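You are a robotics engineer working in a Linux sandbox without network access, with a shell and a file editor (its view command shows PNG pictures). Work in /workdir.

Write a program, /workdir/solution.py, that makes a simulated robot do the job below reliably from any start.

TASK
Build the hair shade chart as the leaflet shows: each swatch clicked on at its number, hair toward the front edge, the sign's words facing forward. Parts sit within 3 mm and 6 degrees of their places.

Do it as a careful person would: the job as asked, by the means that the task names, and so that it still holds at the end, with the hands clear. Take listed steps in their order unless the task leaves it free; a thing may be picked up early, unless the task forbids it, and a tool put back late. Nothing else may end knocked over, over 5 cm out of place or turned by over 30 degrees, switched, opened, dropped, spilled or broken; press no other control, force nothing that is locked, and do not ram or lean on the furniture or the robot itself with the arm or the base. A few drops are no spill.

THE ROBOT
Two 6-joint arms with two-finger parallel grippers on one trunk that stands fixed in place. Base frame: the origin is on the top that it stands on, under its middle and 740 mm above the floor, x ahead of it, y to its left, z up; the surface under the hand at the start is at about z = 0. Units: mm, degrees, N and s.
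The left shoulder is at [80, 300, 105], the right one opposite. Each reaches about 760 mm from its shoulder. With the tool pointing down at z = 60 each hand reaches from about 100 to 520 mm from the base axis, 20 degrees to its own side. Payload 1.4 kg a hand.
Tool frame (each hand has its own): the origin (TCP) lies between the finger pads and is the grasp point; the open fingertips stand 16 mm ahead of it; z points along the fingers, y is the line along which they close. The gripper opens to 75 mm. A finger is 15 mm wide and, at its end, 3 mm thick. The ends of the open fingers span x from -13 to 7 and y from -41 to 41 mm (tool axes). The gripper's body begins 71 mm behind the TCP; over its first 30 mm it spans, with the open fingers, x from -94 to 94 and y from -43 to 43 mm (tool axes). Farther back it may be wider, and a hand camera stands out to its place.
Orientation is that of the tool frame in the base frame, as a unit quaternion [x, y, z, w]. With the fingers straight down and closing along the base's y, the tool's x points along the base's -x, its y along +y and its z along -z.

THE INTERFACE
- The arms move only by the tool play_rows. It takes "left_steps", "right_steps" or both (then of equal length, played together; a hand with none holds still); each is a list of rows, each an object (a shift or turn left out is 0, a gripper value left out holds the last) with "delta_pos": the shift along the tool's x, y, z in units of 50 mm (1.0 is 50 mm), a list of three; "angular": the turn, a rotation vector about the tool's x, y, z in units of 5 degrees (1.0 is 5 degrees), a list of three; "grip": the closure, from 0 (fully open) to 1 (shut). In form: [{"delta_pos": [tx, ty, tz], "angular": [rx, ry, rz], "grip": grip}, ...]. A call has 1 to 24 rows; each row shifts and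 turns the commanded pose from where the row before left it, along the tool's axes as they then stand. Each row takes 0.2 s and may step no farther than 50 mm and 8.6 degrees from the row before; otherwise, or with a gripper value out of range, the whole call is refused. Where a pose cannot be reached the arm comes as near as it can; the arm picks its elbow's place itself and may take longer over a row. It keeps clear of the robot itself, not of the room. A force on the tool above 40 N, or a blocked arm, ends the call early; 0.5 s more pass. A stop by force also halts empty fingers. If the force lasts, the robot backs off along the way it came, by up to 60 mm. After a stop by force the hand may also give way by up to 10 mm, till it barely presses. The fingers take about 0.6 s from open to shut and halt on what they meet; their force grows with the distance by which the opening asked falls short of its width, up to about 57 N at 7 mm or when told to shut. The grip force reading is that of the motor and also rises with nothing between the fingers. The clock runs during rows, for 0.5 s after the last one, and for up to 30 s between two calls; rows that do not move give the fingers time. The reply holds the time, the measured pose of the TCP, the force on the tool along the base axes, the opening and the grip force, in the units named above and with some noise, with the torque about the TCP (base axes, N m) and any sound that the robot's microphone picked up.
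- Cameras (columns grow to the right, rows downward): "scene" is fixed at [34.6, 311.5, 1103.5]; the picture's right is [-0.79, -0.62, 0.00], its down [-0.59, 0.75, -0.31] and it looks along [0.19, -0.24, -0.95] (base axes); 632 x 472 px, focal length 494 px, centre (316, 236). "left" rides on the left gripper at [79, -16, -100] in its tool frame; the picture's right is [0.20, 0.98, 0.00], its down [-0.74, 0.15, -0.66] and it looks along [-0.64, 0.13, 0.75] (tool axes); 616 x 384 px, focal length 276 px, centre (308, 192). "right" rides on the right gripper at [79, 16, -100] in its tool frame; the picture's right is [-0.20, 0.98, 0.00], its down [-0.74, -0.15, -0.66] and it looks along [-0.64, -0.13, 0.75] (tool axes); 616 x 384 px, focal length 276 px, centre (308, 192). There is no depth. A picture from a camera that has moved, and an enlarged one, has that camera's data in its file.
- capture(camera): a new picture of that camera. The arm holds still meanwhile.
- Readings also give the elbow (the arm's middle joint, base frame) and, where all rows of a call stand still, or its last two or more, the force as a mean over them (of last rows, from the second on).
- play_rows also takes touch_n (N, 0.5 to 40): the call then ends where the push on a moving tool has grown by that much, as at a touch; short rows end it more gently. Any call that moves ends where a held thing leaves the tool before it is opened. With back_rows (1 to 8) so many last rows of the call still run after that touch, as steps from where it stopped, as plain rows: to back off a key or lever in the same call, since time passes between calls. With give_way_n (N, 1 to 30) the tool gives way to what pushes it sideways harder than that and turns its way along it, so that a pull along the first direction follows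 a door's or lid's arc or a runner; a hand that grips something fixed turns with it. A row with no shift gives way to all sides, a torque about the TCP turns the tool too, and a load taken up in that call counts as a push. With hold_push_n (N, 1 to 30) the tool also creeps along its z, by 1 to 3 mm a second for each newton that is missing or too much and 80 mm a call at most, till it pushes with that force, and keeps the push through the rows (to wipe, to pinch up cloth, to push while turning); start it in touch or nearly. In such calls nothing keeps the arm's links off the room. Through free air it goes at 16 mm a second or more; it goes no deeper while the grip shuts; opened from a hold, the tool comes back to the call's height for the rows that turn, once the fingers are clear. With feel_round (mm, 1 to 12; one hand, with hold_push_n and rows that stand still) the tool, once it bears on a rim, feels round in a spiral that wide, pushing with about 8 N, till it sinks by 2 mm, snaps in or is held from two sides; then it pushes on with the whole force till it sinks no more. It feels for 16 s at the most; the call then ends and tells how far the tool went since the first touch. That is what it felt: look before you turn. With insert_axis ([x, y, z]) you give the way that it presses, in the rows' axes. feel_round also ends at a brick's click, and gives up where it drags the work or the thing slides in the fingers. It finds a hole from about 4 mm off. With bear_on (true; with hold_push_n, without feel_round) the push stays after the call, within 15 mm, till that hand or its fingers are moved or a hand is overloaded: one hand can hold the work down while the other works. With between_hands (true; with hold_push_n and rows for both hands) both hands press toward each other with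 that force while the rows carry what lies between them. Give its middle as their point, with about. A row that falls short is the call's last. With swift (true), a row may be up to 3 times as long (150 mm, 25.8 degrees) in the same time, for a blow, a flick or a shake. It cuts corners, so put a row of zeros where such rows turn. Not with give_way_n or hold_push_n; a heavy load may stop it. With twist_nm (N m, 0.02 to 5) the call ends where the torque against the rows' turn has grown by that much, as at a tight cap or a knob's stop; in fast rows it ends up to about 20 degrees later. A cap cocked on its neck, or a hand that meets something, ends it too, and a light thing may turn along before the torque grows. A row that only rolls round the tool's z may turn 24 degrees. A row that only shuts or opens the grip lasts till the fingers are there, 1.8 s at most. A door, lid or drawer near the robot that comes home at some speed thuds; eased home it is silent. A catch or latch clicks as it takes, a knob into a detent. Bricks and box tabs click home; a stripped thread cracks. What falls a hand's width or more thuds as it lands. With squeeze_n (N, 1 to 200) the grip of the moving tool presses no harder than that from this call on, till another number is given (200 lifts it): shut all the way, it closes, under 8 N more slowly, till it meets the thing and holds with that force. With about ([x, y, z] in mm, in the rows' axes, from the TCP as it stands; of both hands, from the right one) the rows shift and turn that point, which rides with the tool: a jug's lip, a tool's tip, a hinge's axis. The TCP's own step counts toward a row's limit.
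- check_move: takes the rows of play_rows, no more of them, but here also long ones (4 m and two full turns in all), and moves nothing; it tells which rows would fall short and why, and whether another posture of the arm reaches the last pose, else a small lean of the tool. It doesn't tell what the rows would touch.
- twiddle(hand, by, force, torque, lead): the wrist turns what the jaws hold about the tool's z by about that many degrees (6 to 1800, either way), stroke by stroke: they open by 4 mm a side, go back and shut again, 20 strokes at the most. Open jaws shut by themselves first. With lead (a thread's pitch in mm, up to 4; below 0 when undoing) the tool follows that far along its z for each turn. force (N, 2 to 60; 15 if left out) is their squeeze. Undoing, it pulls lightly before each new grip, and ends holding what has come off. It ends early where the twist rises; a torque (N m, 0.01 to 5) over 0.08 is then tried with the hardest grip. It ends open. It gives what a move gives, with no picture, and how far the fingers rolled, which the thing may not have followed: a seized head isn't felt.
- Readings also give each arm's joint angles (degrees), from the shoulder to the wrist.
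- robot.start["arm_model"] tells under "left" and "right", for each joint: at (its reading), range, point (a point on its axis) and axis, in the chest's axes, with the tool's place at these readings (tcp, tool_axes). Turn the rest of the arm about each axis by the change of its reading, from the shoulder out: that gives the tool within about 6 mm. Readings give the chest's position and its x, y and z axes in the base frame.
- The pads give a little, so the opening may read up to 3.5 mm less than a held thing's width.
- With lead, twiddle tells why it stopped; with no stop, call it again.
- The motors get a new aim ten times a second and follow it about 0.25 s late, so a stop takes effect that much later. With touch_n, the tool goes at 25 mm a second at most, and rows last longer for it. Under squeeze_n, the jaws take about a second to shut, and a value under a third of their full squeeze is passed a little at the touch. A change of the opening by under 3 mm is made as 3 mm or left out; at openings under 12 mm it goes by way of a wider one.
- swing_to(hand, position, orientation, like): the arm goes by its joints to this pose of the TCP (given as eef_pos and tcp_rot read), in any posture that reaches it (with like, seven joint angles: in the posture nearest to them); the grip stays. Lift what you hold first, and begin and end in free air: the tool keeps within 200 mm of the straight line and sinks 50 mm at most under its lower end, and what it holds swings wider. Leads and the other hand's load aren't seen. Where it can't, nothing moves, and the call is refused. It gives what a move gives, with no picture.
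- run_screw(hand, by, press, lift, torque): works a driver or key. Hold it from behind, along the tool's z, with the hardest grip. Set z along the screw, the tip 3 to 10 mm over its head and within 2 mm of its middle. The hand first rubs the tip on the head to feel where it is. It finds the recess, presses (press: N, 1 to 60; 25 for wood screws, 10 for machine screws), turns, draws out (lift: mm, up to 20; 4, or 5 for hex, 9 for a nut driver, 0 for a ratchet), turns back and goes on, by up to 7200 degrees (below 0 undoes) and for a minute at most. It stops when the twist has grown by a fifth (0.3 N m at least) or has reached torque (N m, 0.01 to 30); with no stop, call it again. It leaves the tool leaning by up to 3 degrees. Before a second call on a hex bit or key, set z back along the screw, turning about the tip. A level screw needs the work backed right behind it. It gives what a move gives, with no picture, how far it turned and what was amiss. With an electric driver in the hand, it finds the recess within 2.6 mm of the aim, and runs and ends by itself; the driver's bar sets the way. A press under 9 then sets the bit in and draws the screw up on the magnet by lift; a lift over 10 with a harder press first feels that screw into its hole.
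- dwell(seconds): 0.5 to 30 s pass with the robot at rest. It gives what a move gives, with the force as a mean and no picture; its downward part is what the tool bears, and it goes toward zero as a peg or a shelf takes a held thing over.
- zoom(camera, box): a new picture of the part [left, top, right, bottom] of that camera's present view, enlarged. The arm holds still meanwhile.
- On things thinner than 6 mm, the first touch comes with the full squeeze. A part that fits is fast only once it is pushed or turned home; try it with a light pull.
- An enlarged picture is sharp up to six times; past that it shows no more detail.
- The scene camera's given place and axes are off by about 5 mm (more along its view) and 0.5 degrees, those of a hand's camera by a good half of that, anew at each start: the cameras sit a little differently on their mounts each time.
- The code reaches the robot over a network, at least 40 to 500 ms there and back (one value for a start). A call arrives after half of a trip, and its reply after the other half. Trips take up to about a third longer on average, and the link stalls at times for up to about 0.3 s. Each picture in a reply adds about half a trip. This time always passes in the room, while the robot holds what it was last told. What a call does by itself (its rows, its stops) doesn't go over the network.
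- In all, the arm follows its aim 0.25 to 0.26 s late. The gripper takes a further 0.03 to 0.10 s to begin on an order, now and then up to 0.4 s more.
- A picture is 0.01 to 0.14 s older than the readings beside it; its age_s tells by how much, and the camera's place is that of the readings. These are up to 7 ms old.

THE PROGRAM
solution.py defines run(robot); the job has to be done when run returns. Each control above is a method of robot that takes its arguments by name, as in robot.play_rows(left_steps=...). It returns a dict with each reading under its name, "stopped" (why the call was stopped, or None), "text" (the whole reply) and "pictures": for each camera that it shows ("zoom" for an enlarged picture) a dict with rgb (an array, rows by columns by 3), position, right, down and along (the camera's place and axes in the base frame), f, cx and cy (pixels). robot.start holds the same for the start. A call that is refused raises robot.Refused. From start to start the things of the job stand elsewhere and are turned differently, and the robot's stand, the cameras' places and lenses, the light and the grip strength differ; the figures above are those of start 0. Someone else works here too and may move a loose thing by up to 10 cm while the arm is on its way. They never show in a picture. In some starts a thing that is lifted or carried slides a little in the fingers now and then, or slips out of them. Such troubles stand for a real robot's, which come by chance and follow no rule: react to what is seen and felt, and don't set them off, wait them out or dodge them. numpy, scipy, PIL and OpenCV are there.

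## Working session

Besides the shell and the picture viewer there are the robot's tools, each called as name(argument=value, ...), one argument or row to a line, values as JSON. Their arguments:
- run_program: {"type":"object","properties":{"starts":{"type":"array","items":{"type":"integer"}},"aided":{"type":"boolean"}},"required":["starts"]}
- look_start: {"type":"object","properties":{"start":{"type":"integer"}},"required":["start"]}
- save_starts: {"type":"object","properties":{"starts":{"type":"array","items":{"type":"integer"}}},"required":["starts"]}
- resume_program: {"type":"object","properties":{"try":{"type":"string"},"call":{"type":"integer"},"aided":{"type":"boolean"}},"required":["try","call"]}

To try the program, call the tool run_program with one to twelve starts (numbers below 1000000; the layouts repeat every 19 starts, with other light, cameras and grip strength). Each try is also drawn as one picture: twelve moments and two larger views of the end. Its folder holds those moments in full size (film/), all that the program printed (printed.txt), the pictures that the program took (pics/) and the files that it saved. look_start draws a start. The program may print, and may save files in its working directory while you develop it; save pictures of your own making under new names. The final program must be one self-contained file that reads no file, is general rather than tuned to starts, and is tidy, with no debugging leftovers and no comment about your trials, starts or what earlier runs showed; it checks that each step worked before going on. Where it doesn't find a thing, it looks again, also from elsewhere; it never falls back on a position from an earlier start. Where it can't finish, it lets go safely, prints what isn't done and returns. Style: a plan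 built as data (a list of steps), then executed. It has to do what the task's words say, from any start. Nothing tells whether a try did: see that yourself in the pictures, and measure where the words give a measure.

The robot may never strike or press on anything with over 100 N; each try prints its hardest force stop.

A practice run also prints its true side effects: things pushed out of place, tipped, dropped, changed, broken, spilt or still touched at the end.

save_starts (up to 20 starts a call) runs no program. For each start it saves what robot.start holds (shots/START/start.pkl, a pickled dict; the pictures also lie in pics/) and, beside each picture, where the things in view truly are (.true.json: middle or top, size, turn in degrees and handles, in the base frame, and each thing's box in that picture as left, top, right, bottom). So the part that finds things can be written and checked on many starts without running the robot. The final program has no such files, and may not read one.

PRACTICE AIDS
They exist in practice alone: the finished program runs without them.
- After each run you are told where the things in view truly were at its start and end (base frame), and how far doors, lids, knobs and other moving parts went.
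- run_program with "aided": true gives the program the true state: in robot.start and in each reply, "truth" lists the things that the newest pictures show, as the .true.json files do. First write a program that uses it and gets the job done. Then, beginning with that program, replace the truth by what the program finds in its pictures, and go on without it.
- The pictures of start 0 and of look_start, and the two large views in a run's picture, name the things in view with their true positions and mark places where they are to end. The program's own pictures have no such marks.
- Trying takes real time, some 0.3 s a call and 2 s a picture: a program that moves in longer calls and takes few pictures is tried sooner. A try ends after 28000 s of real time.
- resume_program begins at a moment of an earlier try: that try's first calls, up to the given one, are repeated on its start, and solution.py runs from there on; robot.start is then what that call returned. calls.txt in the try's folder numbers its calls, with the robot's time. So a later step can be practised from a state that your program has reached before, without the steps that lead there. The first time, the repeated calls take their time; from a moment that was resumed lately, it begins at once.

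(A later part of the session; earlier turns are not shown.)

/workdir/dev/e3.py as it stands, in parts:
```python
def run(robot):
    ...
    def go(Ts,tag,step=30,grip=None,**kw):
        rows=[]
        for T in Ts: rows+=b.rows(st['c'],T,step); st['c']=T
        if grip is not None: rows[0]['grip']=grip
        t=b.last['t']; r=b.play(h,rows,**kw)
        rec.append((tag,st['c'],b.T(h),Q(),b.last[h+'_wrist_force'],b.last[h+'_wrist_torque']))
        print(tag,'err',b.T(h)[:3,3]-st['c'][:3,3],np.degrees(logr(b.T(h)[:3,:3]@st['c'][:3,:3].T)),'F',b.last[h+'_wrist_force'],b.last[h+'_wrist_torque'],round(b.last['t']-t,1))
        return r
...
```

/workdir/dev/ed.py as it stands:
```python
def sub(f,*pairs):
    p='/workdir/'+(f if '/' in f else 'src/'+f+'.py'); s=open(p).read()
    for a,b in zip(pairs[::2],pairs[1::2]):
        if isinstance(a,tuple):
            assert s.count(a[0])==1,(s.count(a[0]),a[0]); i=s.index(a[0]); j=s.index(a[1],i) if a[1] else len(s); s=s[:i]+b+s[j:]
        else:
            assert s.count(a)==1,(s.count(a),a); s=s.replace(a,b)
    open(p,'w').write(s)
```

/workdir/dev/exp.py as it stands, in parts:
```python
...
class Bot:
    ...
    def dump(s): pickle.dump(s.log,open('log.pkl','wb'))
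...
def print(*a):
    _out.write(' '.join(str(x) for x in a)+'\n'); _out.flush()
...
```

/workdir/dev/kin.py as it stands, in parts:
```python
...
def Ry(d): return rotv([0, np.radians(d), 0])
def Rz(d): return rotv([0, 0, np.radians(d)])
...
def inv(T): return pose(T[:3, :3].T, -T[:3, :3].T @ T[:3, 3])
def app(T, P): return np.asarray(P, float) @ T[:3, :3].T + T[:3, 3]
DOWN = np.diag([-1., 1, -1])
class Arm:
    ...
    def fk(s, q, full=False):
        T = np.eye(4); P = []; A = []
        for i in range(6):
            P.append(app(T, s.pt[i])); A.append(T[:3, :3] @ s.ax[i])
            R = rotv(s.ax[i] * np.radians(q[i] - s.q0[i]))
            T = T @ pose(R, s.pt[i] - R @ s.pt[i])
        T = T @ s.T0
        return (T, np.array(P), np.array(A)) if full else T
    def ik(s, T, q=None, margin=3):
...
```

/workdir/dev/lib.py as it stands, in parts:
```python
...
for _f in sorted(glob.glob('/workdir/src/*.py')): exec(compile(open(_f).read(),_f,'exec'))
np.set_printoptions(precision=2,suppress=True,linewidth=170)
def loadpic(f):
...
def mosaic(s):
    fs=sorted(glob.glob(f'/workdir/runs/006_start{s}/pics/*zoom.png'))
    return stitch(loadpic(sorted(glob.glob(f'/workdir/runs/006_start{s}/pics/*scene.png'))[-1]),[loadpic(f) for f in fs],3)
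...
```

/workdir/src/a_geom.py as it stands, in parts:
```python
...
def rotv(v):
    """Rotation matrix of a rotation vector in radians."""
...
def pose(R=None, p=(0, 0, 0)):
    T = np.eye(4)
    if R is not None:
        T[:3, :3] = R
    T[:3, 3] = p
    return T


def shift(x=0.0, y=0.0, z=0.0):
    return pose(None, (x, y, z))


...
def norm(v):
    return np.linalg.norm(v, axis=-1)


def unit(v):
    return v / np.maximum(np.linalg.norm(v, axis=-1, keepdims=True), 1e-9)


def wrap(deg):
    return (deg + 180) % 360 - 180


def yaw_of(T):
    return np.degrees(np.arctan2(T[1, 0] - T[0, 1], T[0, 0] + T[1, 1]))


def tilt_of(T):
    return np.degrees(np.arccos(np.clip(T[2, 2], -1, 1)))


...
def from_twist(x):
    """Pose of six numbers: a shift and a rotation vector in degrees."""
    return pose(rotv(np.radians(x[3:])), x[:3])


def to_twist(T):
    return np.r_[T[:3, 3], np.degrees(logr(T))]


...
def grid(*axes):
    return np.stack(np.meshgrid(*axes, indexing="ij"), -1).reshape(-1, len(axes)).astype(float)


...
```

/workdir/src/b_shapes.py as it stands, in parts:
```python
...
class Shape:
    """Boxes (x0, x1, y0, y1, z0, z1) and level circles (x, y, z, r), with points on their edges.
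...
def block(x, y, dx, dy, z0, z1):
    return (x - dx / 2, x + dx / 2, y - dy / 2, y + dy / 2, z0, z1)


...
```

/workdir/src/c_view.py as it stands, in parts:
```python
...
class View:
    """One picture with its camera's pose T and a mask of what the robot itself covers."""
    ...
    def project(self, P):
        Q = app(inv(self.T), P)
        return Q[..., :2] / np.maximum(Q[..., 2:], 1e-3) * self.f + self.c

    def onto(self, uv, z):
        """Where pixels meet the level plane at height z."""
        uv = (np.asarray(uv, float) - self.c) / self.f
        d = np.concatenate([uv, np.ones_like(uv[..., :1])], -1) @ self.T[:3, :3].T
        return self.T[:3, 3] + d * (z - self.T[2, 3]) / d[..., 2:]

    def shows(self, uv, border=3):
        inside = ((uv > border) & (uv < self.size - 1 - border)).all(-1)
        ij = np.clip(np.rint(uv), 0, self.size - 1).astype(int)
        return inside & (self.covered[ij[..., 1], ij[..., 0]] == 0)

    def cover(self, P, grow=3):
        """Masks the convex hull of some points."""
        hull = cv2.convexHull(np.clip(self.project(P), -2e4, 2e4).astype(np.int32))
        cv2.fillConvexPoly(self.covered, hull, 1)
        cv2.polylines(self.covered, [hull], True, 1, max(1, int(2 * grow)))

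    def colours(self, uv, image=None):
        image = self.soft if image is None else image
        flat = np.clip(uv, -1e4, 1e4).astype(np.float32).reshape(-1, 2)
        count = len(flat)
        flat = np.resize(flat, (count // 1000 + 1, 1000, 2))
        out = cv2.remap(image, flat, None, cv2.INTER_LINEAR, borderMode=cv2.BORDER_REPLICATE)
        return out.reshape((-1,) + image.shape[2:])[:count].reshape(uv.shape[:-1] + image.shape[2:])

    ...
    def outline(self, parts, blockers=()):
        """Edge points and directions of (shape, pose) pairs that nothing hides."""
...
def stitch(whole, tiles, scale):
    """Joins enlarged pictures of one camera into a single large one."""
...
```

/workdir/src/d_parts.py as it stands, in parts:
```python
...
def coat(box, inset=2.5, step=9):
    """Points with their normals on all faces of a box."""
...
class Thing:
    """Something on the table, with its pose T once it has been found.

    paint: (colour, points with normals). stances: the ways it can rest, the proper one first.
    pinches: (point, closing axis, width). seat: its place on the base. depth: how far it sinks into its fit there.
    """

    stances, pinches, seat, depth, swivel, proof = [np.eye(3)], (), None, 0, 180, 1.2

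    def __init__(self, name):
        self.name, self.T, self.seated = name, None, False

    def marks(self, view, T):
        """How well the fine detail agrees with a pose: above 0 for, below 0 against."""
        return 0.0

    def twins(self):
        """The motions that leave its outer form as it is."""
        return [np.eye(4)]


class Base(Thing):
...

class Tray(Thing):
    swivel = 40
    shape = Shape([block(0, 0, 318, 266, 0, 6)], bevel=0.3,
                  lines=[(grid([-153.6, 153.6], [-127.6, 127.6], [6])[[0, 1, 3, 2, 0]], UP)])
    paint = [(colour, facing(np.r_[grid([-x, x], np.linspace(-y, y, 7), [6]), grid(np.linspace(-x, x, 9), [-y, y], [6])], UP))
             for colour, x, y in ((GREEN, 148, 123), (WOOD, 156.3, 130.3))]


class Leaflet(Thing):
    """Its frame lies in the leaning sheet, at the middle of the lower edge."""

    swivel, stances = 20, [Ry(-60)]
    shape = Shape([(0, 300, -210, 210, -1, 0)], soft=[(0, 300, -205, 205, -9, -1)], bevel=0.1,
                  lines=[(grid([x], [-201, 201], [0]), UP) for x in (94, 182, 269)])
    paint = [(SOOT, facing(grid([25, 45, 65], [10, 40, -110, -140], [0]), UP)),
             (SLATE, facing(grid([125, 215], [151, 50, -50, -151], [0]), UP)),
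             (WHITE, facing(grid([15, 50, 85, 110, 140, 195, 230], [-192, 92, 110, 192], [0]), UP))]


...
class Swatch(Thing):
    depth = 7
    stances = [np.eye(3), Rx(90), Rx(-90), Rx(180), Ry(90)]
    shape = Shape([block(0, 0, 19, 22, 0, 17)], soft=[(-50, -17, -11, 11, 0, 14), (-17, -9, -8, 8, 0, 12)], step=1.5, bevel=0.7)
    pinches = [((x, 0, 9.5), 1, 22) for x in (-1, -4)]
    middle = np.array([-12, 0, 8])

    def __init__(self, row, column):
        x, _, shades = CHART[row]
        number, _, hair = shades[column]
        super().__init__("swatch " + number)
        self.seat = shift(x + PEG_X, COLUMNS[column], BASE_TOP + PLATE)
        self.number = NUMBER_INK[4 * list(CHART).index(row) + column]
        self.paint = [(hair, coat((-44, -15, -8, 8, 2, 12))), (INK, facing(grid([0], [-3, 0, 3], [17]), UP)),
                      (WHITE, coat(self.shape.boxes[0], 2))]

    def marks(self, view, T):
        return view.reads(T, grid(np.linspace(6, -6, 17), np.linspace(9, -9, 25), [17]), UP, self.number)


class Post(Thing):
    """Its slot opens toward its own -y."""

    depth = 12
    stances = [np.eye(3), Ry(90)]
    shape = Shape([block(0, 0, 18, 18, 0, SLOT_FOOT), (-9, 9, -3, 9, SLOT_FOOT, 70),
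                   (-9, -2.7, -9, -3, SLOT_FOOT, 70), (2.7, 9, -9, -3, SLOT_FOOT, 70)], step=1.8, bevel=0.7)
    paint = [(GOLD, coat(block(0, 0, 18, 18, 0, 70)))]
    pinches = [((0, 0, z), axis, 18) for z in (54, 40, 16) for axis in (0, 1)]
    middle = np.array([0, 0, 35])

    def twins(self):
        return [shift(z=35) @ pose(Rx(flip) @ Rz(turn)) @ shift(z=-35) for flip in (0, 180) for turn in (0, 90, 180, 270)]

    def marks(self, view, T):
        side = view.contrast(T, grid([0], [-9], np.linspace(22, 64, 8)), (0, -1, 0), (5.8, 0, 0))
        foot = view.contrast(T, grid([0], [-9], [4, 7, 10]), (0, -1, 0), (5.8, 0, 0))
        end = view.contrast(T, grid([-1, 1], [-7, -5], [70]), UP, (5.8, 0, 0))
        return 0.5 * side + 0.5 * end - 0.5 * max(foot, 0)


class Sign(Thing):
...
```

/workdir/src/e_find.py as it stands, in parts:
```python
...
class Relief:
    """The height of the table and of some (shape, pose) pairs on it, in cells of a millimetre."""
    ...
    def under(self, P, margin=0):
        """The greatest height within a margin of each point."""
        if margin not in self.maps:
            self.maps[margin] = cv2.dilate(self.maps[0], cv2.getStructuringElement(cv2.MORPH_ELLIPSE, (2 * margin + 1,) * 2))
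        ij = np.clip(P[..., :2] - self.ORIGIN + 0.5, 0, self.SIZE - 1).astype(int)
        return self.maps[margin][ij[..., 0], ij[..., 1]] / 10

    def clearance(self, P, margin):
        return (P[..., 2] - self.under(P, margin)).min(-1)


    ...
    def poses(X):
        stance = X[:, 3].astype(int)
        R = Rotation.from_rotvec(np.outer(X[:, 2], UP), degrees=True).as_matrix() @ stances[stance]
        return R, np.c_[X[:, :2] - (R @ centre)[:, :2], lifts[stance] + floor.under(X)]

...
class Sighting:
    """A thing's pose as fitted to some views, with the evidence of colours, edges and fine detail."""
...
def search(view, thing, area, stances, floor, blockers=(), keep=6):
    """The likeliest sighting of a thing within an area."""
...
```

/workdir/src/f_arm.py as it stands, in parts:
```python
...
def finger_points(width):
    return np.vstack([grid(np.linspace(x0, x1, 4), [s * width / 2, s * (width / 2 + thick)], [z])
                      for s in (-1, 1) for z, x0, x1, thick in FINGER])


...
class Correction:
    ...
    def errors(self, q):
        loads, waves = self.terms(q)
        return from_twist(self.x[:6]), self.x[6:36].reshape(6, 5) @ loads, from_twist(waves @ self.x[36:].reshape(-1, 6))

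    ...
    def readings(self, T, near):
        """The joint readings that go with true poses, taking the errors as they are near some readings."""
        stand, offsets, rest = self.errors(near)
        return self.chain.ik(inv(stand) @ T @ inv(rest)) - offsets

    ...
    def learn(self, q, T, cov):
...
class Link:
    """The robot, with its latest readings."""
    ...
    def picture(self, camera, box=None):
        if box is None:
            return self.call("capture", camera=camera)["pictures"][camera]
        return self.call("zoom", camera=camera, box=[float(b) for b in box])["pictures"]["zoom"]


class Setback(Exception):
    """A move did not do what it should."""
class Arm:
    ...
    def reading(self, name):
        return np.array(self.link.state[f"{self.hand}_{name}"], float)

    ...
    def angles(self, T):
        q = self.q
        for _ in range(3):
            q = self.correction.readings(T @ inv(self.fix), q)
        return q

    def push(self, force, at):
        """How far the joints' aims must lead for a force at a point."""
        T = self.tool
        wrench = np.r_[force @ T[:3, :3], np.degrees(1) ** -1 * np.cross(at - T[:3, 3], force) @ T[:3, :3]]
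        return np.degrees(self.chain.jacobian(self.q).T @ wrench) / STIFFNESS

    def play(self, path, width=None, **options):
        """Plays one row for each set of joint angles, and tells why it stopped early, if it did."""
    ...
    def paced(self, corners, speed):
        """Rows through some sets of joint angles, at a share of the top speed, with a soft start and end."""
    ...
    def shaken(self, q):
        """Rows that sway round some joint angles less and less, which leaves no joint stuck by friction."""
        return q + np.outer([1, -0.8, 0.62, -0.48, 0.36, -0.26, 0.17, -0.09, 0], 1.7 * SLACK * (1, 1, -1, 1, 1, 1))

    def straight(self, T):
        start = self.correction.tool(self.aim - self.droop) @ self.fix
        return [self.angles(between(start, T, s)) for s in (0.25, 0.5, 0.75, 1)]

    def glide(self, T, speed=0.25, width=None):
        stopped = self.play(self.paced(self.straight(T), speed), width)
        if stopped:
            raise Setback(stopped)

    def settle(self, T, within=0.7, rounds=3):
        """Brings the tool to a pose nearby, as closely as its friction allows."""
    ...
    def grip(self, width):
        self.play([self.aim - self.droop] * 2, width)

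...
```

```bash
cd /workdir; cat > src/g_plan.py <<'E'


# ---------------------------------------------------------------- what is where, and how to move it

ROBOT = Shape([], soft=[block(0, 0, 116, 116, 0, 70), block(0, 0, 80, 80, 0, 1000)]
              + [block(60, y, *size) for y in (-300, 300) for size in ((110, 110, 0, 170), (90, 220, 0, 20))])
HOLDER = Shape([], soft=[block(0, y, 30, 16, 0, 14) for y in (-70, 70)])
HOVER = 30


class World:
    def __init__(self, parts):
        self.base, self.leaflet, self.trays = Base("base"), Leaflet("leaflet"), [Tray("left tray"), Tray("right tray")]
        self.parts, self.things = parts, [self.base, *self.trays, self.leaflet, *parts]
        self.fixtures = [(ROBOT, np.eye(4))]

    def shapes(self, things=None, without=None):
        return [(t.shape, t.T) for t in things or self.things if t.T is not None and t is not without]

    def chart(self):
        return [self.base] + [part for part in self.parts if part.seated]

    def floor(self):
        return Relief(self.shapes(self.trays + self.chart()))

    def relief(self, without=None):
        return Relief(self.shapes(without=without) + self.fixtures)

    def seat(self, thing):
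        return self.base.T @ thing.seat


class Grips:
    """Ways to hold a thing: the tool's poses in its frame, the widths between the fingers and what each costs."""

    def __init__(self, poses, widths, costs):
        self.poses, self.widths, self.costs = np.array(poses), np.array(widths), np.array(costs)

    @classmethod
    def of(cls, thing):
        rows = []
        for (point, axis, width), sign, angle in itertools.product(thing.pinches, (1, -1), np.arange(0, 360, 7.5)):
            y = sign * np.eye(3)[axis]
            z = rotv(y * np.radians(angle)) @ np.eye(3)[axis - 1]
            R = np.c_[np.cross(y, z), y, z]
            rows.append((pose(R, point - R @ PINCH), width, norm(np.subtract(point, thing.pinches[0][0])) / 150))
        return cls(*zip(*rows))

    def rate(self, arm, T, relief, lift, pressing=False):
        """What it costs an arm to hold the thing at a pose in each way; infinite where it can't."""
        cost = np.full(len(self.poses), np.inf)
        tools = T @ self.poses
        ok = np.flatnonzero(tools[:, 2, 2] < -0.3)
        near = np.clip(arm.chain.ik(pose(Ry(-15) @ DOWN, T[:3, 3])), *arm.chain.limits.T)
        q = arm.correction.readings(np.stack([tools[ok], shift(z=lift) @ tools[ok]]), near)
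        room = arm.chain.room(q).min(0)
        ok, q, room = ok[room > 2], q[0, room > 2], room[room > 2]
        if not len(ok):
            return cost
        tools = tools[ok]
        fingers = finger_points(2) + np.multiply.outer(self.widths[ok] / 2, np.sign(finger_points(2)) * (0, 1, 0))
        fingers[:, 1::2, 1] += 3.5 * np.sign(fingers[:, 1::2, 1])
        fingers, body = app(tools, fingers), app(tools, BODY)
        tight, close, wide = (relief.clearance(fingers, margin) for margin in (1, 4, 10))
        above = relief.clearance(body, 10)
        lever = norm((arm.chain.joints(q)[:, 2] - app(tools, PINCH[None])[:, 0])[:, :2])
        value = (self.costs[ok] + 0.08 * np.maximum(0, 8 - room) + (lever / (130 if pressing else 260)) ** 2
                 + 0.25 * (close < 0) + 0.1 * (wide < 0) + 0.02 * np.maximum(0, 20 - above))
        cost[ok] = np.where((tight > 0) & (above > 7), value, np.inf)
        return cost


class Move:
    """Taking a thing with one arm and grip, and setting it down at a pose."""

    def __init__(self, cost, arm, grip, width, target, final):
        self.cost, self.arm, self.grip, self.width, self.target, self.final = cost, arm, grip, width, target, final


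def resting_places(thing, relief):
    """Free, level poses at which a thing can be set down to be taken anew, with their costs."""
    spots = grid(np.arange(110, 520, 12), np.arange(-520, 620, 12))
    level = relief.under(spots)
    anchors = np.r_[grid([130, 330], [-440, -170, 330, 480]), [(140, -40), (140, 70), (230, -140), (330, -300), thing.T[:2, 3]]]
    places = []
    for stance, yaw in itertools.product(thing.rests, range(0, 360, 20)):
        T = pose(Rz(yaw) @ stance)
        T[:3, 3] = -np.r_[app(T, thing.middle)[:2], app(T, thing.shape.corners)[:, 2].min()]
        size = thing.shape.hi - thing.shape.lo
        foot = app(T, grid(*(np.linspace(lo, lo + s, int(s / 16) + 2) for lo, s in zip(thing.shape.lo, size))))
        foot = spots[:, None] + foot[foot[:, 2] < 0.1, :2]
        free = ((relief.under(foot) == level[:, None]) & (relief.under(foot, 10) == level[:, None])).all(1) & (level < 8)
        roomy = (relief.under(foot, 18) == level[:, None]).all(1)
        if free.any():
            for k in np.unique((norm(spots - anchors[:, None]) + 1e6 * ~free + 40 * ~roomy).argmin(1)):
                places.append((shift(*spots[k], level[k]) @ T, 0.1 * ~roomy[k] + norm(spots[k] - thing.T[:2, 3]) / 3000))
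    return places


def next_move(world, arms, thing, holder=None):
    """The first move of the cheapest way to a thing's seat, by way of resting places if need be."""
    relief, grips, seat = world.relief(thing), Grips.of(thing), world.seat(thing)
    first = Grips([inv(holder.hold)], [holder.width + 2], [0]) if holder else grips
    takers = [holder] if holder else arms

    def rate(some, hands, T, lift=HOVER, pressing=False):
        return np.concatenate([some.rate(arm, T, relief, lift, pressing) for arm in hands])

    def move(costs, targets):
        row, column = np.unravel_index(costs.argmin(), costs.shape)
        hand, k = divmod(column, len(first.poses))
        return Move(costs.min(), takers[hand], first.poses[k], first.widths[k], targets[row], row == 0)

    height = max(HOVER, thing.depth + 10)
    taking = np.zeros(1) if holder else rate(first, takers, thing.T)
    direct = taking + rate(first, takers, seat, height, True)
    if direct.min() < taking.min() + 1.2:
        return move(direct[None], [seat])
    places = resting_places(thing, relief)
    fees = np.array([[1 + fee] for _, fee in places]).reshape(-1, 1)
    there = np.array([rate(grips, arms, T) for T, _ in places]).reshape(len(places), len(arms) * len(grips.poses))
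    from_grip = rate(grips, arms, seat, height, True)
    for _ in range(4):
        from_place = fees + (there + from_grip).min(1, keepdims=True)
        from_grip = np.minimum(from_grip, (there + from_place).min(0, initial=np.inf))
    if holder:
        there = np.array([rate(first, takers, T) for T, _ in places]).reshape(-1, 1)
    best = move(np.vstack([direct, taking + there + from_place]), [seat] + [T for T, _ in places])
    return best if np.isfinite(best.cost) else None


def route(arm, goal, relief, width):
    """Joint angles to pass through, so that the hand and its load stay above everything on the way."""
    points = np.vstack([finger_points(arm.width), finger_points(width), BODY])
    if arm.held:
        points = np.vstack([points] + [app(arm.hold, coat(box, 0, 14)[:, :3]) for box in arm.held.shape.boxes])
    ends, options = np.array([arm.aim - arm.droop, goal]), []
    stand, offsets, rest = arm.correction.errors(goal)
    for tuck, rise in [*itertools.product([0], (0, 2.5, 5, 8, 12, 17)), *itertools.product((0.4, 1), (5, 15, 25))]:
        corners = ends + tuck * (REST - ends) * (0, 1, 1, 1, 1, 0) - rise * np.eye(6)[1]
        free = relief.clearance(app(stand @ arm.chain.fk(np.linspace(*corners, 40) + offsets) @ rest, points), 10)
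        options.append((min((free - 13 * np.minimum(1, 0.3 + 3 * np.sin(np.linspace(0, np.pi, 40)))).min(), 0), corners))
    return [*max(options, key=lambda option: option[0])[1], goal]
E
cat > src/h_eyes.py <<'E'


# ---------------------------------------------------------------- looking


def around(point, radius):
    return np.clip(point[:2] + radius * np.array([[-1], [1]]), *TABLE)


class Eyes:
    """Keeps the world up to date from the scene camera and the hands' cameras."""

    ZOOM = 3

    def __init__(self, link, arms, world):
        self.link, self.arms, self.world = link, arms, world
        self.levelling, self.scene = None, None

    def scene_view(self, area):
        """An enlarged picture of an area from the scene camera, with the arms masked."""
        whole, corners = self.link.picture("scene"), grid(*area.T, [0, 80])
        view = View(whole)
        tile = view.size / self.ZOOM
        uv = view.project(grid(*np.linspace(*area, 20).T, [0, 80]))
        uv = np.clip(uv, 1, view.size - 1)
        cells = np.unique((uv - uv.min(0)) // tile, axis=0)
        starts = np.minimum(uv.min(0) + cells * tile, view.size - tile)
        view = View(stitch(whole, [self.link.picture("scene", np.r_[start, start + tile]) for start in starts], self.ZOOM))
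        if self.levelling is not None:
            view.T = self.levelling @ view.T
        for arm in self.arms:
            joints = np.vstack([arm.chain.foot, arm.chain.joints(arm.q)])
            for a, b in zip(joints, joints[1:]):
                view.cover(np.vstack([end + grid(*[[-35, 35]] * 3) for end in (a, b)]))
            view.cover(app(arm.tool, np.vstack([BODY, finger_points(arm.width)])))
        return view.around(corners)

    def find(self, view, thing, area, floor, stances=None):
        """Looks for a thing in a view and notes its pose if the evidence is enough."""
        seen = search(view, thing, area, stances or thing.stances, floor, self.world.shapes(self.world.parts, thing))
        note("  find", thing.name, seen.T[:3, 3], round(yaw_of(seen.T)), round(tilt_of(seen.T)), np.array([seen.paint, seen.edges, seen.marks]))  #D
        thing.T = seen.T if seen.score > thing.proof else None
        return thing.T is not None

    def survey(self):
        """Finds everything from the scene camera."""
        world, view = self.world, self.scene_view(TABLE)
        table = Relief([])
        if not self.find(view, world.base, TABLE, table):
            raise Setback("the base is not to be seen")
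        self.levelling = inv(fit([view], world.shapes([world.base]), world.base.T, (5, 5, 9, 0.3, 0.3, 0.5)).move)
        view.T = self.levelling @ view.T
        self.scene = view.around(grid(*TABLE.T, [0, 80]))
        for thing, place in zip([*world.trays, world.leaflet], ((0, 330, 0), (0, -330, 0), (280, 0, 0))):
            self.find(view, thing, around(app(world.base.T, place), 240), table)
        floor = world.floor()
        for thing in [world.leaflet] + world.parts:
            if thing.T is None and thing.pinches:
                self.find(view, thing, TABLE, floor, thing.stances[:thing.usual])
            if thing.T is not None:
                view.cover(app(thing.T, thing.shape.corners), 0)
        snap("survey", self.scene, world.shapes())  #D

    def roughly_align(self, view, tool, doubt):
        """The motion of a hand's camera that makes its picture most like the scene camera's."""
        rng = np.random.default_rng(0)
        uv = rng.uniform(20, view.size - 20, (1500, 2))
        P = view.onto(uv[view.shows(uv)], 10)
        P[:, 2] = self.world.relief().under(P)
        P = P[(P[:, 2] < 30) & ((P[:, :2] > TABLE[0]) & (P[:, :2] < TABLE[1])).all(1) & self.scene.shows(self.scene.project(P))]
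        twists = rng.multivariate_normal(np.zeros(6), doubt, 600)
        for blur in (8, 6, 4, 3, 2, 1.5, 1.5):
            known, seen = (cv2.GaussianBlur(v.soft, (0, 0), blur * v.f / np.median(norm(P - v.T[:3, 3]))) for v in (self.scene, view))
            known = self.scene.colours(self.scene.project(P), known)
            moves = np.array([tool @ from_twist(x) @ inv(tool) for x in twists])
            uv = view.project(app(inv(moves), P))
            seen, shown = view.colours(uv, seen), view.shows(uv)[..., None]
            a, b = (((c - c.mean(-2, keepdims=True)) * shown).reshape(len(moves), -1) for c in (seen, known))
            best = np.argsort(-(unit(a) * unit(b)).sum(1))[:25]
            twists = np.r_[twists[best], rng.multivariate_normal(twists[best[:8]].mean(0), np.cov(twists[best].T) + 0.002 * doubt, 300)]
        note("  rough", twists[0], (unit(a) * unit(b)).sum(1).max())  #D
        return moves[best[0]]

    def look(self, arm, landmarks=None):
        """Takes a picture with a hand's camera, and learns from known things in it where the hand truly is."""
        arm.fix = np.eye(4)
        view, tool, doubt = arm.view(), arm.tool, arm.correction.doubt(arm.q)
        sigma = np.sqrt(np.diag(doubt)) + (0.8, 0.8, 0.8, 0.2, 0.2, 0.2)
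        if norm(sigma[:3]) > 9 or norm(sigma[3:]) > 2.5:
            tool = self.roughly_align(view, tool, 1.5 * doubt) @ tool
            view.T, sigma = tool @ arm.mount, np.minimum(sigma, (3, 3, 3, 0.8, 0.8, 0.8))
        behind = copy.copy(view)
        behind.covered = view.covered.copy()
        for box in arm.held.shape.boxes if arm.held else ():
            behind.cover(app(tool @ arm.hold, grid(*box)), 3)
        parts = self.world.shapes(landmarks, arm.held)
        others = [t for t in self.world.parts if landmarks and t not in landmarks]
        for widen in (1, 2.5):
            found = fit([behind], parts, tool, widen * sigma, others and self.world.shapes(others, arm.held), int(600 * widen ** 2), 3)
            note("  look", arm.hand, found.twist, "sigma", widen * sigma, round(found.score, 2), found.count)  #D
            if found.score > 0.38 and found.count > 40:
                tool = found.move @ tool
                arm.correction.learn(arm.q, tool, found.cov)
                arm.fix = inv(arm.correction.tool(arm.q)) @ tool
                break
        view.T, view.placed = arm.tool @ arm.mount, found.score > 0.38 and found.count > 40
        return view

    def lying(self, view, thing):
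        """Whether a loose thing lies about where it was; its pose is refined."""
        seen = Sighting([view], thing, thing.T, (2.5, 2.5, 0.8, 1, 1, 2.5), self.world.shapes(self.world.parts, thing), tries=1000)
        note("  lying", thing.name, seen.fit.twist, np.array([seen.paint, seen.edges, seen.marks]))  #D
        snap("lying", view, self.world.shapes(without=thing), [(thing.shape, seen.T)])  #D
        if seen.score > thing.proof - 0.2:
            thing.T = seen.T
        return seen.score > thing.proof - 0.2

    def in_hand(self, view, arm):
        """Whether the held thing is seen between the fingers; how it sits there is refined."""
        thing, tool = arm.held, arm.tool
        for slide, swing in ((2, 3), (5, 12)):
            seen = Sighting([view], thing, tool @ arm.hold, (slide, 0.6, slide, 0.7, swing, 0.7), axes=tool @ shift(*PINCH), tries=100 * swing)
            note("  in hand", thing.name, seen.fit.twist, np.array([seen.paint, seen.edges, seen.marks]))  #D
            snap("held", view, self.world.shapes(without=thing), [(thing.shape, seen.T)])  #D
            if seen.edges > 0.45:
                arm.hold, thing.T = inv(tool) @ seen.T, seen.T
                return True
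        return False
E
cat > src/i_job.py <<'E'


# ---------------------------------------------------------------- the job


class Builder:
    def __init__(self, robot, parts):
        self.link, self.world = Link(robot), World(parts)
        self.arms = [Arm(self.link, hand) for hand in ("left", "right")]
        self.eyes = Eyes(self.link, self.arms, self.world)

    def sweep(self, arm, goal, width=None):
        """Moves an arm to some joint angles, over whatever is in the way."""
        corners = route(arm, goal, self.world.relief(arm.held), width or arm.width)
        arm.fix = np.eye(4)
        stopped = arm.play([*arm.paced(corners, 0.7 if arm.held else 1), goal], width)
        if stopped:
            raise Setback(stopped)

    def travel(self, arm, T, width=None):
        for other in self.arms:
            if other is not arm and other.q[0] > REST[0] + 5:
                self.sweep(other, REST)
        arm.fix = np.eye(4)
        self.sweep(arm, arm.angles(T), width)

    def get_ready(self):
        for arm in self.arms:
            arm.play(arm.paced([np.r_[arm.q[0], REST[1:]], np.r_[-90, REST[1:]], PARKED], 1))
        self.eyes.survey()
        for arm in self.arms:
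            arm.play(arm.paced([np.r_[-90, REST[1:]], REST], 1))
            for q in ((5, 0, 100, 68, 90, 0), (45, 5, 100, 62, 90, 30), (50, 25, 75, 70, 100, -50)):
                self.sweep(arm, np.array(q, float))
                snap("cal", self.eyes.look(arm), self.world.shapes())
            self.sweep(arm, REST)

    def pick(self, thing, move):
        arm, opening = move.arm, move.width + 13
        self.travel(arm, shift(z=HOVER) @ thing.T @ move.grip, max(opening, 45))
        before = thing.T
        view = self.eyes.look(arm)
        if not self.eyes.lying(view, thing):
            self.eyes.find(view, thing, around(before[:3, 3], 130), self.world.floor())
        if thing.T is None or gap(before, thing.T)[0] > 8 or gap(before, thing.T)[1] > 8:
            raise Setback("it has moved")
        T = thing.T @ move.grip
        T[2, 3] += max(0, 2.5 - self.world.relief(thing).clearance(app(T, finger_points(move.width)), 0))
        arm.glide(shift(z=HOVER - 8) @ T, width=opening)
        arm.settle(T, 1.2, 2)
        snap("at", self.eyes.look(arm), self.world.shapes())  #D
        note("  at", to_twist(inv(T) @ arm.tool))  #D
        arm.grip(0)
        hold = inv(arm.tool) @ thing.T
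        axis = np.abs(move.grip[:3, 1]).argmax()
        pinch = app(move.grip, PINCH)
        square = rotv(np.cross(hold[:3, axis] * np.sign(hold[1, axis]), (0, 1, 0))) @ hold[:3, :3]
        arm.held, arm.hold = thing, pose(square, app(hold, pinch) * (1, 0, 1) - square @ pinch)
        note("  width", arm.width)  #D
        if not move.width - 3.7 < arm.width < move.width + 2:
            raise Setback("the fingers missed it")
        arm.glide(shift(z=HOVER) @ arm.tool)

    def put_down(self, arm, target):
        thing = arm.held
        self.travel(arm, shift(z=HOVER - 10) @ target @ inv(arm.hold))
        if not self.eyes.in_hand(self.eyes.look(arm), arm):
            raise Setback("it is not in the hand")
        arm.glide(shift(z=-1.5) @ target @ inv(arm.hold), 0.2)
        self.let_go(arm)
        self.eyes.lying(self.eyes.look(arm), thing)

    def let_go(self, arm):
        if arm.held:
            arm.held.T, arm.held = arm.tool @ arm.hold, None
        arm.grip(arm.width + 13)
        arm.glide(shift(z=HOVER) @ arm.tool)

    def insert(self, arm, seat):
        thing = arm.held

        def miss():
            return to_twist(inv(seat) @ arm.tool @ arm.hold)

        def over(height):
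            return seat @ shift(z=height) @ inv(arm.hold)

        self.travel(arm, over(thing.depth + 12))
        for height in (8, 3.5, 3.5, 3.5):
            if not self.eyes.in_hand(self.eyes.look(arm, self.world.chart()), arm):
                raise Setback("it is not in the hand")
            note("  miss", miss())  #D
            if norm(miss()[:2]) < 0.5 and miss()[2] < thing.depth + 5:
                break
            arm.settle(over(thing.depth + height), 0.5)
        arm.play([*arm.paced(arm.straight(over(0)), 0.1)])
        note("  down", miss(), arm.reading("wrist_force"))  #D
        for force in (4, 8, 14, 20, 26, 32):
            q = arm.angles(over(miss()[2])) + arm.push(np.array([0, 0, -force]), app(arm.tool, PINCH))
            arm.play([*arm.paced([q], 0.3), *(arm.shaken(q) * 2 - q)])
            note("  press", force, miss(), arm.reading("wrist_force"), arm.reading("wrist_torque"), arm.width)  #D
            self.eyes.in_hand(self.eyes.look(arm, self.world.chart()), arm)
            note("  seen", miss())  #D
            if force == 8 and miss()[2] > thing.depth - 1.5:
                arm.glide(over(miss()[2]))
                arm.play([arm.aim - arm.droop] * 3, hold_push_n=12, feel_round=3, insert_axis=list(-arm.tool[2, :3]))
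                arm.aim = arm.q + arm.droop
                note("  felt", miss(), arm.reading("wrist_force"), self.link.state["text"][-400:])  #D
        arm.play(arm.paced([arm.q], 0.4))
        note("  relaxed", miss(), arm.reading("wrist_force"))  #D
        self.let_go(arm)
        self.eyes.lying(self.eyes.look(arm, self.world.chart()), thing)
        note("  RESULT", thing.name, to_twist(inv(seat) @ thing.T))  #D
        thing.seated = True

    def fit_part(self, thing):
        for _ in range(5):
            checkpoint(self, thing.name)  #D
            if thing.T is None:
                return
            move = next_move(self.world, self.arms, thing)
            if move is None:
                note("no move")  #D
                return
            note(" move", move.arm.hand, round(move.cost, 2), move.final, move.target[:3, 3], round(yaw_of(move.target)), "grip", move.grip[:3, 2], app(move.grip, PINCH))  #D
            try:
                self.pick(thing, move)
                checkpoint(self, "picked")  #D
                (self.insert if move.final else self.put_down)(move.arm, move.target)
            except Setback as trouble:
                note("SETBACK", trouble)  #D
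                self.let_go(move.arm)
            if thing.seated:
                return


def make_parts():
    posts = [Post("left post"), Post("right post")]
    for post, side in zip(posts, (1, -1)):
        post.seat = pose(Rz(90 - 90 * side), (SOCKET_X, side * SOCKET_Y, BASE_TOP))
    return [*map(Strip, CHART), *(Swatch(row, column) for row in CHART for column in range(4)), *posts, Sign("sign")]
E
cat > dev/wrap.py <<'E'


# ---- development harness
import os, pickle, time, traceback, glob, io
np.set_printoptions(precision=2, suppress=True, linewidth=200)
_S = dict(n=0, t=0, t0=time.time(), out=None)
def note(*a):
    if _S['out'] is None: _S['out'] = open('out.txt', 'w')
    _S['out'].write('%d %.0f ' % (_S['n'], _S['t']) + ' '.join(' '.join(str(x).split()) if isinstance(x, np.ndarray) else str(x) for x in a) + '\n'); _S['out'].flush()
def called(name, arguments, reply):
    _S['n'] += 1; _S['t'] = reply.get('t', _S['t'])
    extra = {k: v for k, v in reply.items() if not k.startswith(('left', 'right', 'chest', 'stopped in')) and k not in ('t', 'text', 'pictures') and v}
    if extra and name == 'play_rows': note('   !!', extra)
    with open('log.pkl', 'ab') as f: pickle.dump((_S['n'], name, arguments, {k: v for k, v in reply.items() if k != 'pictures'}), f)
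def snap(tag, v, parts, more=()):
    im = v.rgb.copy()
    for ps, bl, col in ((parts, more, (0, 255, 0)), (more, (), (255, 0, 255))):
        if ps:
            uv = v.project(v.outline(ps, bl)[0])
            for u in uv[v.shows(uv)]: cv2.circle(im, tuple(int(x) for x in np.rint(u * 16)), 8, col, -1, cv2.LINE_AA, 4)
    cv2.imwrite('s%04d_%s.jpg' % (_S['n'], tag), im[:, :, ::-1])
class _P(pickle.Pickler):
    def persistent_id(s, o):
        if o is _S.get('robot', _S): return 'robot'
        if isinstance(o, type) and globals().get(o.__name__) is o and o.__name__ != 'Rotation': return o.__name__
class _U(pickle.Unpickler):
    def persistent_load(s, k): return _S.get('robot') if k == 'robot' else globals()[k]
def checkpoint(b, tag):
    note('== CHECKPOINT', tag, 'real %.0f cpu %.0f' % (time.time() - _S['t0'], time.process_time()))
    sc = b.eyes.scene
    if sc is not None and not os.path.exists('scene.pkl'):
        c = copy.copy(sc); c.soft = None; c._edge_maps = None; c._likeness = {}; c.rgb = cv2.imencode('.jpg', sc.rgb, [1, 97])[1]; _P(open('scene.pkl', 'wb')).dump(c)
    b.eyes.scene = None
    with open('c%04d.pkl' % _S['n'], 'wb') as f: _P(f).dump(b)
    b.eyes.scene = sc
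def restore(d, n):
    b = _U(open('%s/c%04d.pkl' % (d, n), 'rb')).load()
    c = b.eyes.scene = _U(open(d + '/scene.pkl', 'rb')).load(); c.rgb = cv2.imdecode(c.rgb, 1); c.soft = cv2.GaussianBlur(c.rgb.astype(np.float32), (0, 0), 0.7)
    return b
cv2.setNumThreads(1)
E
cat > dev/x1.py <<'E'
def run(robot):
    _S['robot']=robot
    try:
        b=Builder(robot,make_parts()); b.get_ready(); P={p.name:p for p in b.world.parts}
        for n in ['natural strip','warm strip','swatch 9.5','swatch 1.0','right post','left post','sign']: b.fit_part(P[n])
        checkpoint(b,'end')
    except Exception: note(traceback.format_exc())
E
cd dev; python - <<'E'
from ed import sub
sub('d_parts','''    stances, pinches, seat, depth, swivel, proof = [np.eye(3)], (), None, 0, 180, 1.2
''','''    stances = rests = [np.eye(3)]
    pinches, seat, depth, swivel, usual, proof = (), None, 0, 180, 1, 1.1
''','''class Tray(Thing):
    swivel = 40''','''class Tray(Thing):
    swivel, proof = 40, 0.85''','swivel, stances = 20, [Ry(-60)]','swivel, stances, proof = 20, [Ry(-60)], 0.85',
'''    stances = [np.eye(3), Ry(90)]
''','''    stances, usual = [np.eye(3), Ry(90)], 2
    rests = [np.eye(3)] + [Ry(90) @ Rz(turn) for turn in (0, 90, 180, 270)]
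''','    depth = 7\n','    depth, proof = 7, 1.45\n')
sub('dev/lib.py',"np.set_printoptions(precision=2,suppress=True,linewidth=170)","""exec(open('/workdir/dev/wrap.py').read())
def note(*a): print(*a)
def snap(*a): pass
def called(*a): pass""")
E
cat > p1.py <<'E'
from lib import *
for s in [int(a) for a in sys.argv[1:]]:
    class R: start=pickle.load(open(f'../shots/{s}/start.pkl','rb'))
    b=Builder(R,make_parts()); b.eyes.scene_view=lambda a: View(mosaic(s)).around(grid(*TABLE.T,[0,80]))
    note=lambda *a:0
    b.eyes.survey(); print('START',s,b.world.base.T[:3,3])
    for t in b.world.parts:
        t0=time.time(); o=t.name
        while t.T is not None:
            m=next_move(b.world,b.arms,t)
            if m is None: o+=' NO MOVE'; break
            o+=' | %s %.2f t%.0f>%.0f %s'%(m.arm.hand[0],m.cost,180-tilt_of(t.T@m.grip),180-tilt_of(m.target@m.grip),app(m.grip,PINCH).round() if m.final else (*m.target[:2,3].round().tolist(),round(yaw_of(m.target)),round(tilt_of(m.target))))
            t.T=m.target
            if m.final: break
        t.T=b.world.seat(t); t.seated=True; print(o,'%.1fs'%(time.time()-t0))
E
python p1.py 0 14
```

```text
  find base [347.92  50.09  -1.12] 2 0 [0.89 0.57 0.  ]
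  find left tray [340.4  372.25  -0.11] 1 1 [0.63 0.61 0.  ]
  find right tray [ 335.81 -249.7     0.34] 0 1 [0.61 0.73 0.  ]
  find leaflet [529.17  41.02   5.26] 0 60 [0.33 0.74 0.  ]
  find natural strip [232.55 369.64   5.02] 1 0 [0.85 0.72 0.  ]
  find warm strip [517.27 442.22   5.93] 144 3 [0.9  0.82 0.  ]
  find fashion strip [340.44 370.84   5.93] 1 0 [0.91 0.76 0.  ]
  find swatch 1.0 [ 319.25 -300.57    7.23] 1 1 [0.66 0.85 0.66]
  find swatch 4.0 [ 405.71 -248.46    6.1 ] 0 1 [0.68 0.83 0.65]
  find swatch 7.0 [ 233.95 -195.33    5.78] 1 1 [0.82 0.9  0.66]
  find swatch 10.0 [ 320.31 -142.96    4.64] 0 1 [0.77 0.92 0.65]
  find swatch 5.6 [ 405.43 -123.7     4.02] 122 1 [0.82 0.82 0.49]
  find swatch 6.4 [ 233.59 -300.2     7.52] 0 1 [0.76 0.88 0.66]
  find swatch 8.3 [ 320.04 -195.65    5.49] 1 1 [0.77 0.89 0.65]
  find swatch 9.5 [ 319.79 -248.08    6.37] 0 1 [0.77 0.91 0.65]
  find swatch V2 [ 233.81 -247.7     6.66] 0 1 [0.76 0.88 0.63]
  find swatch B1 [ 405.42 -300.83    6.95] 0 1 [0.75 0.89 0.65]
  find swatch T3 [ 234.2  -142.69    4.9 ] 0 1 [0.8  0.88 0.66]
  find swatch S1 [ 406.18 -195.94    5.2 ] 0 1 [0.73 0.91 0.65]
  find left post [ 448.49 -381.97    8.13] -153 0 [0.66 0.69 0.68]
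  find right post [ 295.6 -416.2    0. ] -40 0 [0.62 0.83 0.33]
  find sign [ 472.48 -251.71    5.79] 0 1 [0.82 0.7  0.49]
START 0 [347.92  50.09  -1.12]
natural strip | l 0.01 t15>15 [32.  0. 12.] 0.1s
warm strip | l 0.02 t14>15 [32.  0. 12.] 0.1s
fashion strip | l 0.02 t7>7 [32.  0. 12.] 0.1s
swatch 1.0 | r 1.24 t7>8 (146.0, -160.0, 0, 0) | l 0.15 t8>8 [-4.  0. 10.] 1.3s
swatch 4.0 | r 0.57 t22>23 [-4.  0.  9.] 0.1s
swatch 7.0 | r 1.25 t1>0 (145.0, -164.0, -20, 0) | l 0.15 t8>8 [-4.  0. 10.] 1.2s
swatch 10.0 | r 0.15 t7>8 [-4.  0. 10.] 0.1s
swatch 5.6 | r 1.24 t16>15 (172.0, -88.0, -80, 0) | l 0.15 t8>8 [-4.  0. 10.] 1.3s
swatch 6.4 | r 1.36 t8>8 (143.0, -180.0, -40, 0) | r 0.16 t15>15 [-4.  0. 10.] 1.5s
swatch 8.3 | r 0.16 t7>8 [-4.  0. 10.] 0.1s
swatch 9.5 | r 0.15 t8>8 [-4.  0. 10.] 0.1s
swatch V2 | r 1.34 t8>8 (143.0, -180.0, -40, 0) | r 0.15 t15>15 [-4.  0. 10.] 1.3s
swatch B1 | r 0.16 t8>8 [-4.  0. 10.] 0.1s
swatch T3 | l 0.15 t15>15 [-4.  0. 10.] 0.1s
swatch S1 | r 0.16 t8>8 [-4.  0. 10.] 0.1s
left post | r 1.14 t15>15 (146.0, -136.0, 80, 0) | l 0.01 t15>15 [ 0.  0. 54.] 7.9s
right post | r 0.43 t22>23 [ 0.  0. 54.] 0.1s
sign | r 1.68 t45>45 [  0. -25.  50.] 2.0s
  find base [343.51   7.98  -1.05] -1 1 [0.87 0.53 0.  ]
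  find left tray [333.18 360.87  -0.35] 0 1 [0.51 0.6  0.  ]
  find right tray [ 327.15 -294.25    0.24] 0 2 [0.65 0.72 0.  ]
  find leaflet [524.79  46.69   6.54] -1 59 [0.33 0.77 0.  ]
  find natural strip [225.32 359.09   5.37] 0 1 [0.85 0.67 0.  ]
  find warm strip [440.75 358.54   6.81] 0 0 [0.93 0.76 0.  ]
  find fashion strip [333.22 358.8    6.11] 0 1 [0.93 0.74 0.  ]
  find swatch 1.0 [ 311.24 -345.13    7.78] 1 2 [0.66 0.88 0.66]
  find swatch 4.0 [ 397.79 -292.77    4.67] 0 2 [0.72 0.86 0.66]
  find swatch 7.0 [ 225.52 -240.03    7.17] 1 2 [0.82 0.85 0.66]
  find swatch 10.0 [ 312.03 -187.4     4.05] 1 2 [0.8  0.94 0.65]
  find swatch 5.6 [ 398.46 -187.51    2.2 ] 1 2 [0.81 0.86 0.66]
  find swatch 6.4 [ 225.15 -344.99    9.67] 0 2 [0.81 0.88 0.66]
  find swatch 8.3 [ 283.48 -232.21    5.7 ] 177 2 [0.81 0.93 0.44]
  find swatch 9.5 [ 311.47 -292.69    6.53] 0 2 [0.79 0.88 0.66]
  find swatch V2 [ 225.26 -292.59    8.4 ] 1 2 [0.78 0.87 0.66]
  find swatch B1 [ 406.38 -351.27    5.88] 16 2 [0.75 0.87 0.66]
  find swatch T3 [ 225.65 -187.41    5.92] 1 2 [0.81 0.85 0.67]
  find swatch S1 [ 398.08 -240.26    3.42] 2 2 [0.73 0.82 0.66]
  find left post [ 211.63 -463.55    0.07] -157 0 [0.65 0.53 0.68]
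  find right post [ 507.28 -394.      9.  ] -27 90 [0.57 0.84 0.  ]
  find sign [ 464.79 -295.67    3.2 ] 0 1 [0.79 0.72 0.52]
START 14 [343.51   7.98  -1.05]
natural strip | l 0.04 t15>15 [32.  0. 12.] 0.1s
warm strip | l 0.01 t15>15 [32.  0. 12.] 0.1s
fashion strip | l 0.02 t15>15 [32.  0. 12.] 0.1s
swatch 1.0 | r 0.64 t29>29 [-4.  0.  9.] 0.1s
swatch 4.0 | r 0.23 t14>14 [-4.  0. 10.] 0.1s
swatch 7.0 | r 1.36 t9>8 (133.0, -164.0, -20, 0) | l 0.16 t15>14 [-4.  0. 10.] 1.4s
swatch 10.0 | r 0.16 t6>7 [-4.  0. 10.] 0.1s
swatch 5.6 | r 0.16 t14>14 [-4.  0. 10.] 0.1s
swatch 6.4 | r 1.36 t9>8 (131.0, -428.0, 40, 0) | r 0.15 t15>14 [-4.  0. 10.] 1.4s
swatch 8.3 | r 1.22 t14>15 (133.0, -164.0, -20, 0) | l 0.15 t15>14 [-4.  0. 10.] 1.4s
swatch 9.5 | r 0.16 t7>7 [-4.  0. 10.] 0.1s
swatch V2 | r 1.37 t9>8 (98.0, -160.0, 180, 0) | r 0.15 t15>14 [-4.  0. 10.] 1.2s
swatch B1 | r 0.15 t14>14 [-4.  0. 10.] 0.1s
swatch T3 | r 0.15 t14>14 [-4.  0. 10.] 0.1s
swatch S1 | r 0.16 t14>14 [-4.  0. 10.] 0.1s
left post | r 1.14 t7>7 (158.0, -124.0, -140, 0) | l 0.02 t15>14 [ 0.  0. 54.] 6.7s
right post | r 3.50 t7>8 (353.0, -462.0, -140, 90) | r 1.62 t37>52 (326.0, -460.0, 40, 0) | r 0.05 t15>14 [ 0.  0. 54.] 13.9s
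sign | r 1.14 t37>38 [ 0.  0. 50.] 0.1s
```

```bash
cd /workdir/dev; python - <<'E'
from ed import sub
sub('e_find','(loose, loose, 0.5, 0.5, 0.5, 14 / loose)','(loose, loose, 0, 0, 0, 14 / loose)')
sub('h_eyes','(5, 5, 9, 0.3, 0.3, 0.5)','(5, 5, 9, 0, 0, 0.5)')
E
cat > /workdir/mk.sh <<'E'
#!/bin/bash
# dev build: mk.sh tail.py
cd /workdir; cat src/*.py dev/wrap.py dev/$1 > solution.py; python -m py_compile solution.py
E
chmod +x ../mk.sh; ../mk.sh x1.py; python p1.py 7 | cut -c1-110
```

```text
  find base [341.25  95.39  -0.  ] -1 0 [0.9  0.54 0.  ]
  find left tray [325.71 382.5    0.  ] 0 0 [0.49 0.55 0.  ]
  find right tray [ 329.52 -236.03    0.  ] 0 0 [0.65 0.49 0.  ]
  find leaflet [517.56 -18.41   4.5 ] 2 60 [0.29 0.73 0.  ]
  find natural strip [218.14 383.81   5.9 ] 0 0 [0.82 0.69 0.  ]
  find warm strip [434.64 385.11   6.  ] 0 0 [0.89 0.76 0.  ]
  find fashion strip [326.48 384.45   6.  ] 0 0 [0.9  0.74 0.  ]
  find swatch 1.0 [ 313.93 -287.52    6.  ] 1 0 [0.67 0.9  0.66]
  find swatch 4.0 [ 399.56 -233.86    6.  ] 1 0 [0.71 0.8  0.67]
  find swatch 7.0 [ 227.38 -182.39    5.9 ] 1 0 [0.84 0.91 0.67]
  find swatch 10.0 [ 313.04 -128.63    5.9 ] 2 0 [0.8  0.93 0.66]
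  find swatch 5.6 [ 374.3  -105.53    5.9 ] 88 0 [0.82 0.84 0.56]
  find swatch 6.4 [ 212.61 -279.83    6.  ] 103 0 [0.81 0.95 0.46]
  find swatch 8.3 [ 313.41 -181.6     5.9 ] 1 0 [0.81 0.89 0.66]
  find swatch 9.5 [ 301.66 -231.62    5.98] -13 0 [0.8  0.89 0.66]
  find swatch V2 [ 227.7  -235.34    5.9 ] 1 0 [0.77 0.85 0.65]
  find swatch B1 [ 399.87 -286.74    6.  ] 1 0 [0.77 0.88 0.67]
  find swatch T3 [ 227.02 -129.31    5.9 ] 1 0 [0.82 0.89 0.67]
  find swatch S1 [ 399.32 -180.93    5.9 ] 2 0 [0.75 0.91 0.67]
  find left post [ 311.31 -333.44    6.  ] 114 0 [0.62 0.69 0.35]
  find right post [ 335.36 -444.84    9.  ] 104 90 [0.77 0.66 0.  ]
  find sign [ 465.34 -235.82    6.  ] 0 0 [0.81 0.64 0.53]
START 7 [341.25  95.39  -0.  ]
natural strip | l 0.02 t7>7 [32.  0. 12.] 0.1s
warm strip | l 0.01 t15>15 [32.  0. 12.] 0.1s
fashion strip | l 0.02 t15>15 [32.  0. 12.] 0.1s
swatch 1.0 | r 1.34 t15>15 (133.0, -164.0, -20, 0) | l 0.15 t8>7 [-4.  0. 10.] 1.6s
swatch 4.0 | r 1.24 t8>8 (242.0, -64.0, 0, 0) | l 0.15 t8>7 [-4.  0. 10.] 1.6s
swatch 7.0 | r 0.36 t23>22 [-4.  0.  9.] 0.1s
swatch 10.0 | r 0.16 t15>15 [-4.  0. 10.] 0.1s
swatch 5.6 | r 1.24 t15>15 (133.0, -164.0, -20, 0) | l 0.15 t8>7 [-4.  0. 10.] 1.6s
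swatch 6.4 | r 0.31 t22>22 [-4.  0.  9.] 0.1s
swatch 8.3 | r 0.16 t8>7 [-4.  0. 10.] 0.1s
swatch 9.5 | r 0.16 t8>7 [-4.  0. 10.] 0.1s
swatch V2 | r 1.35 t7>8 (133.0, -164.0, -20, 0) | l 0.15 t8>7 [-4.  0. 10.] 1.7s
swatch B1 | r 0.43 t8>7 [-4.  0. 10.] 0.1s
swatch T3 | r 0.15 t15>15 [-4.  0. 10.] 0.1s
swatch S1 | r 0.16 t15>15 [-4.  0. 10.] 0.1s
left post | r 1.10 t15>15 (230.0, -136.0, 60, 0) | l 0.02 t15>15 [ 0.  0. 54.] 9.0s
right post | r 1.98 t30>60 (326.0, -436.0, 20, 0) | r 0.35 t30>30 [ 0.  0. 54.] 9.2s
sign | r 1.65 t7>7 (314.0, -160.0, 80, 0) | l 0.58 t38>37 [ 0.  0. 50.] 2.3s
```

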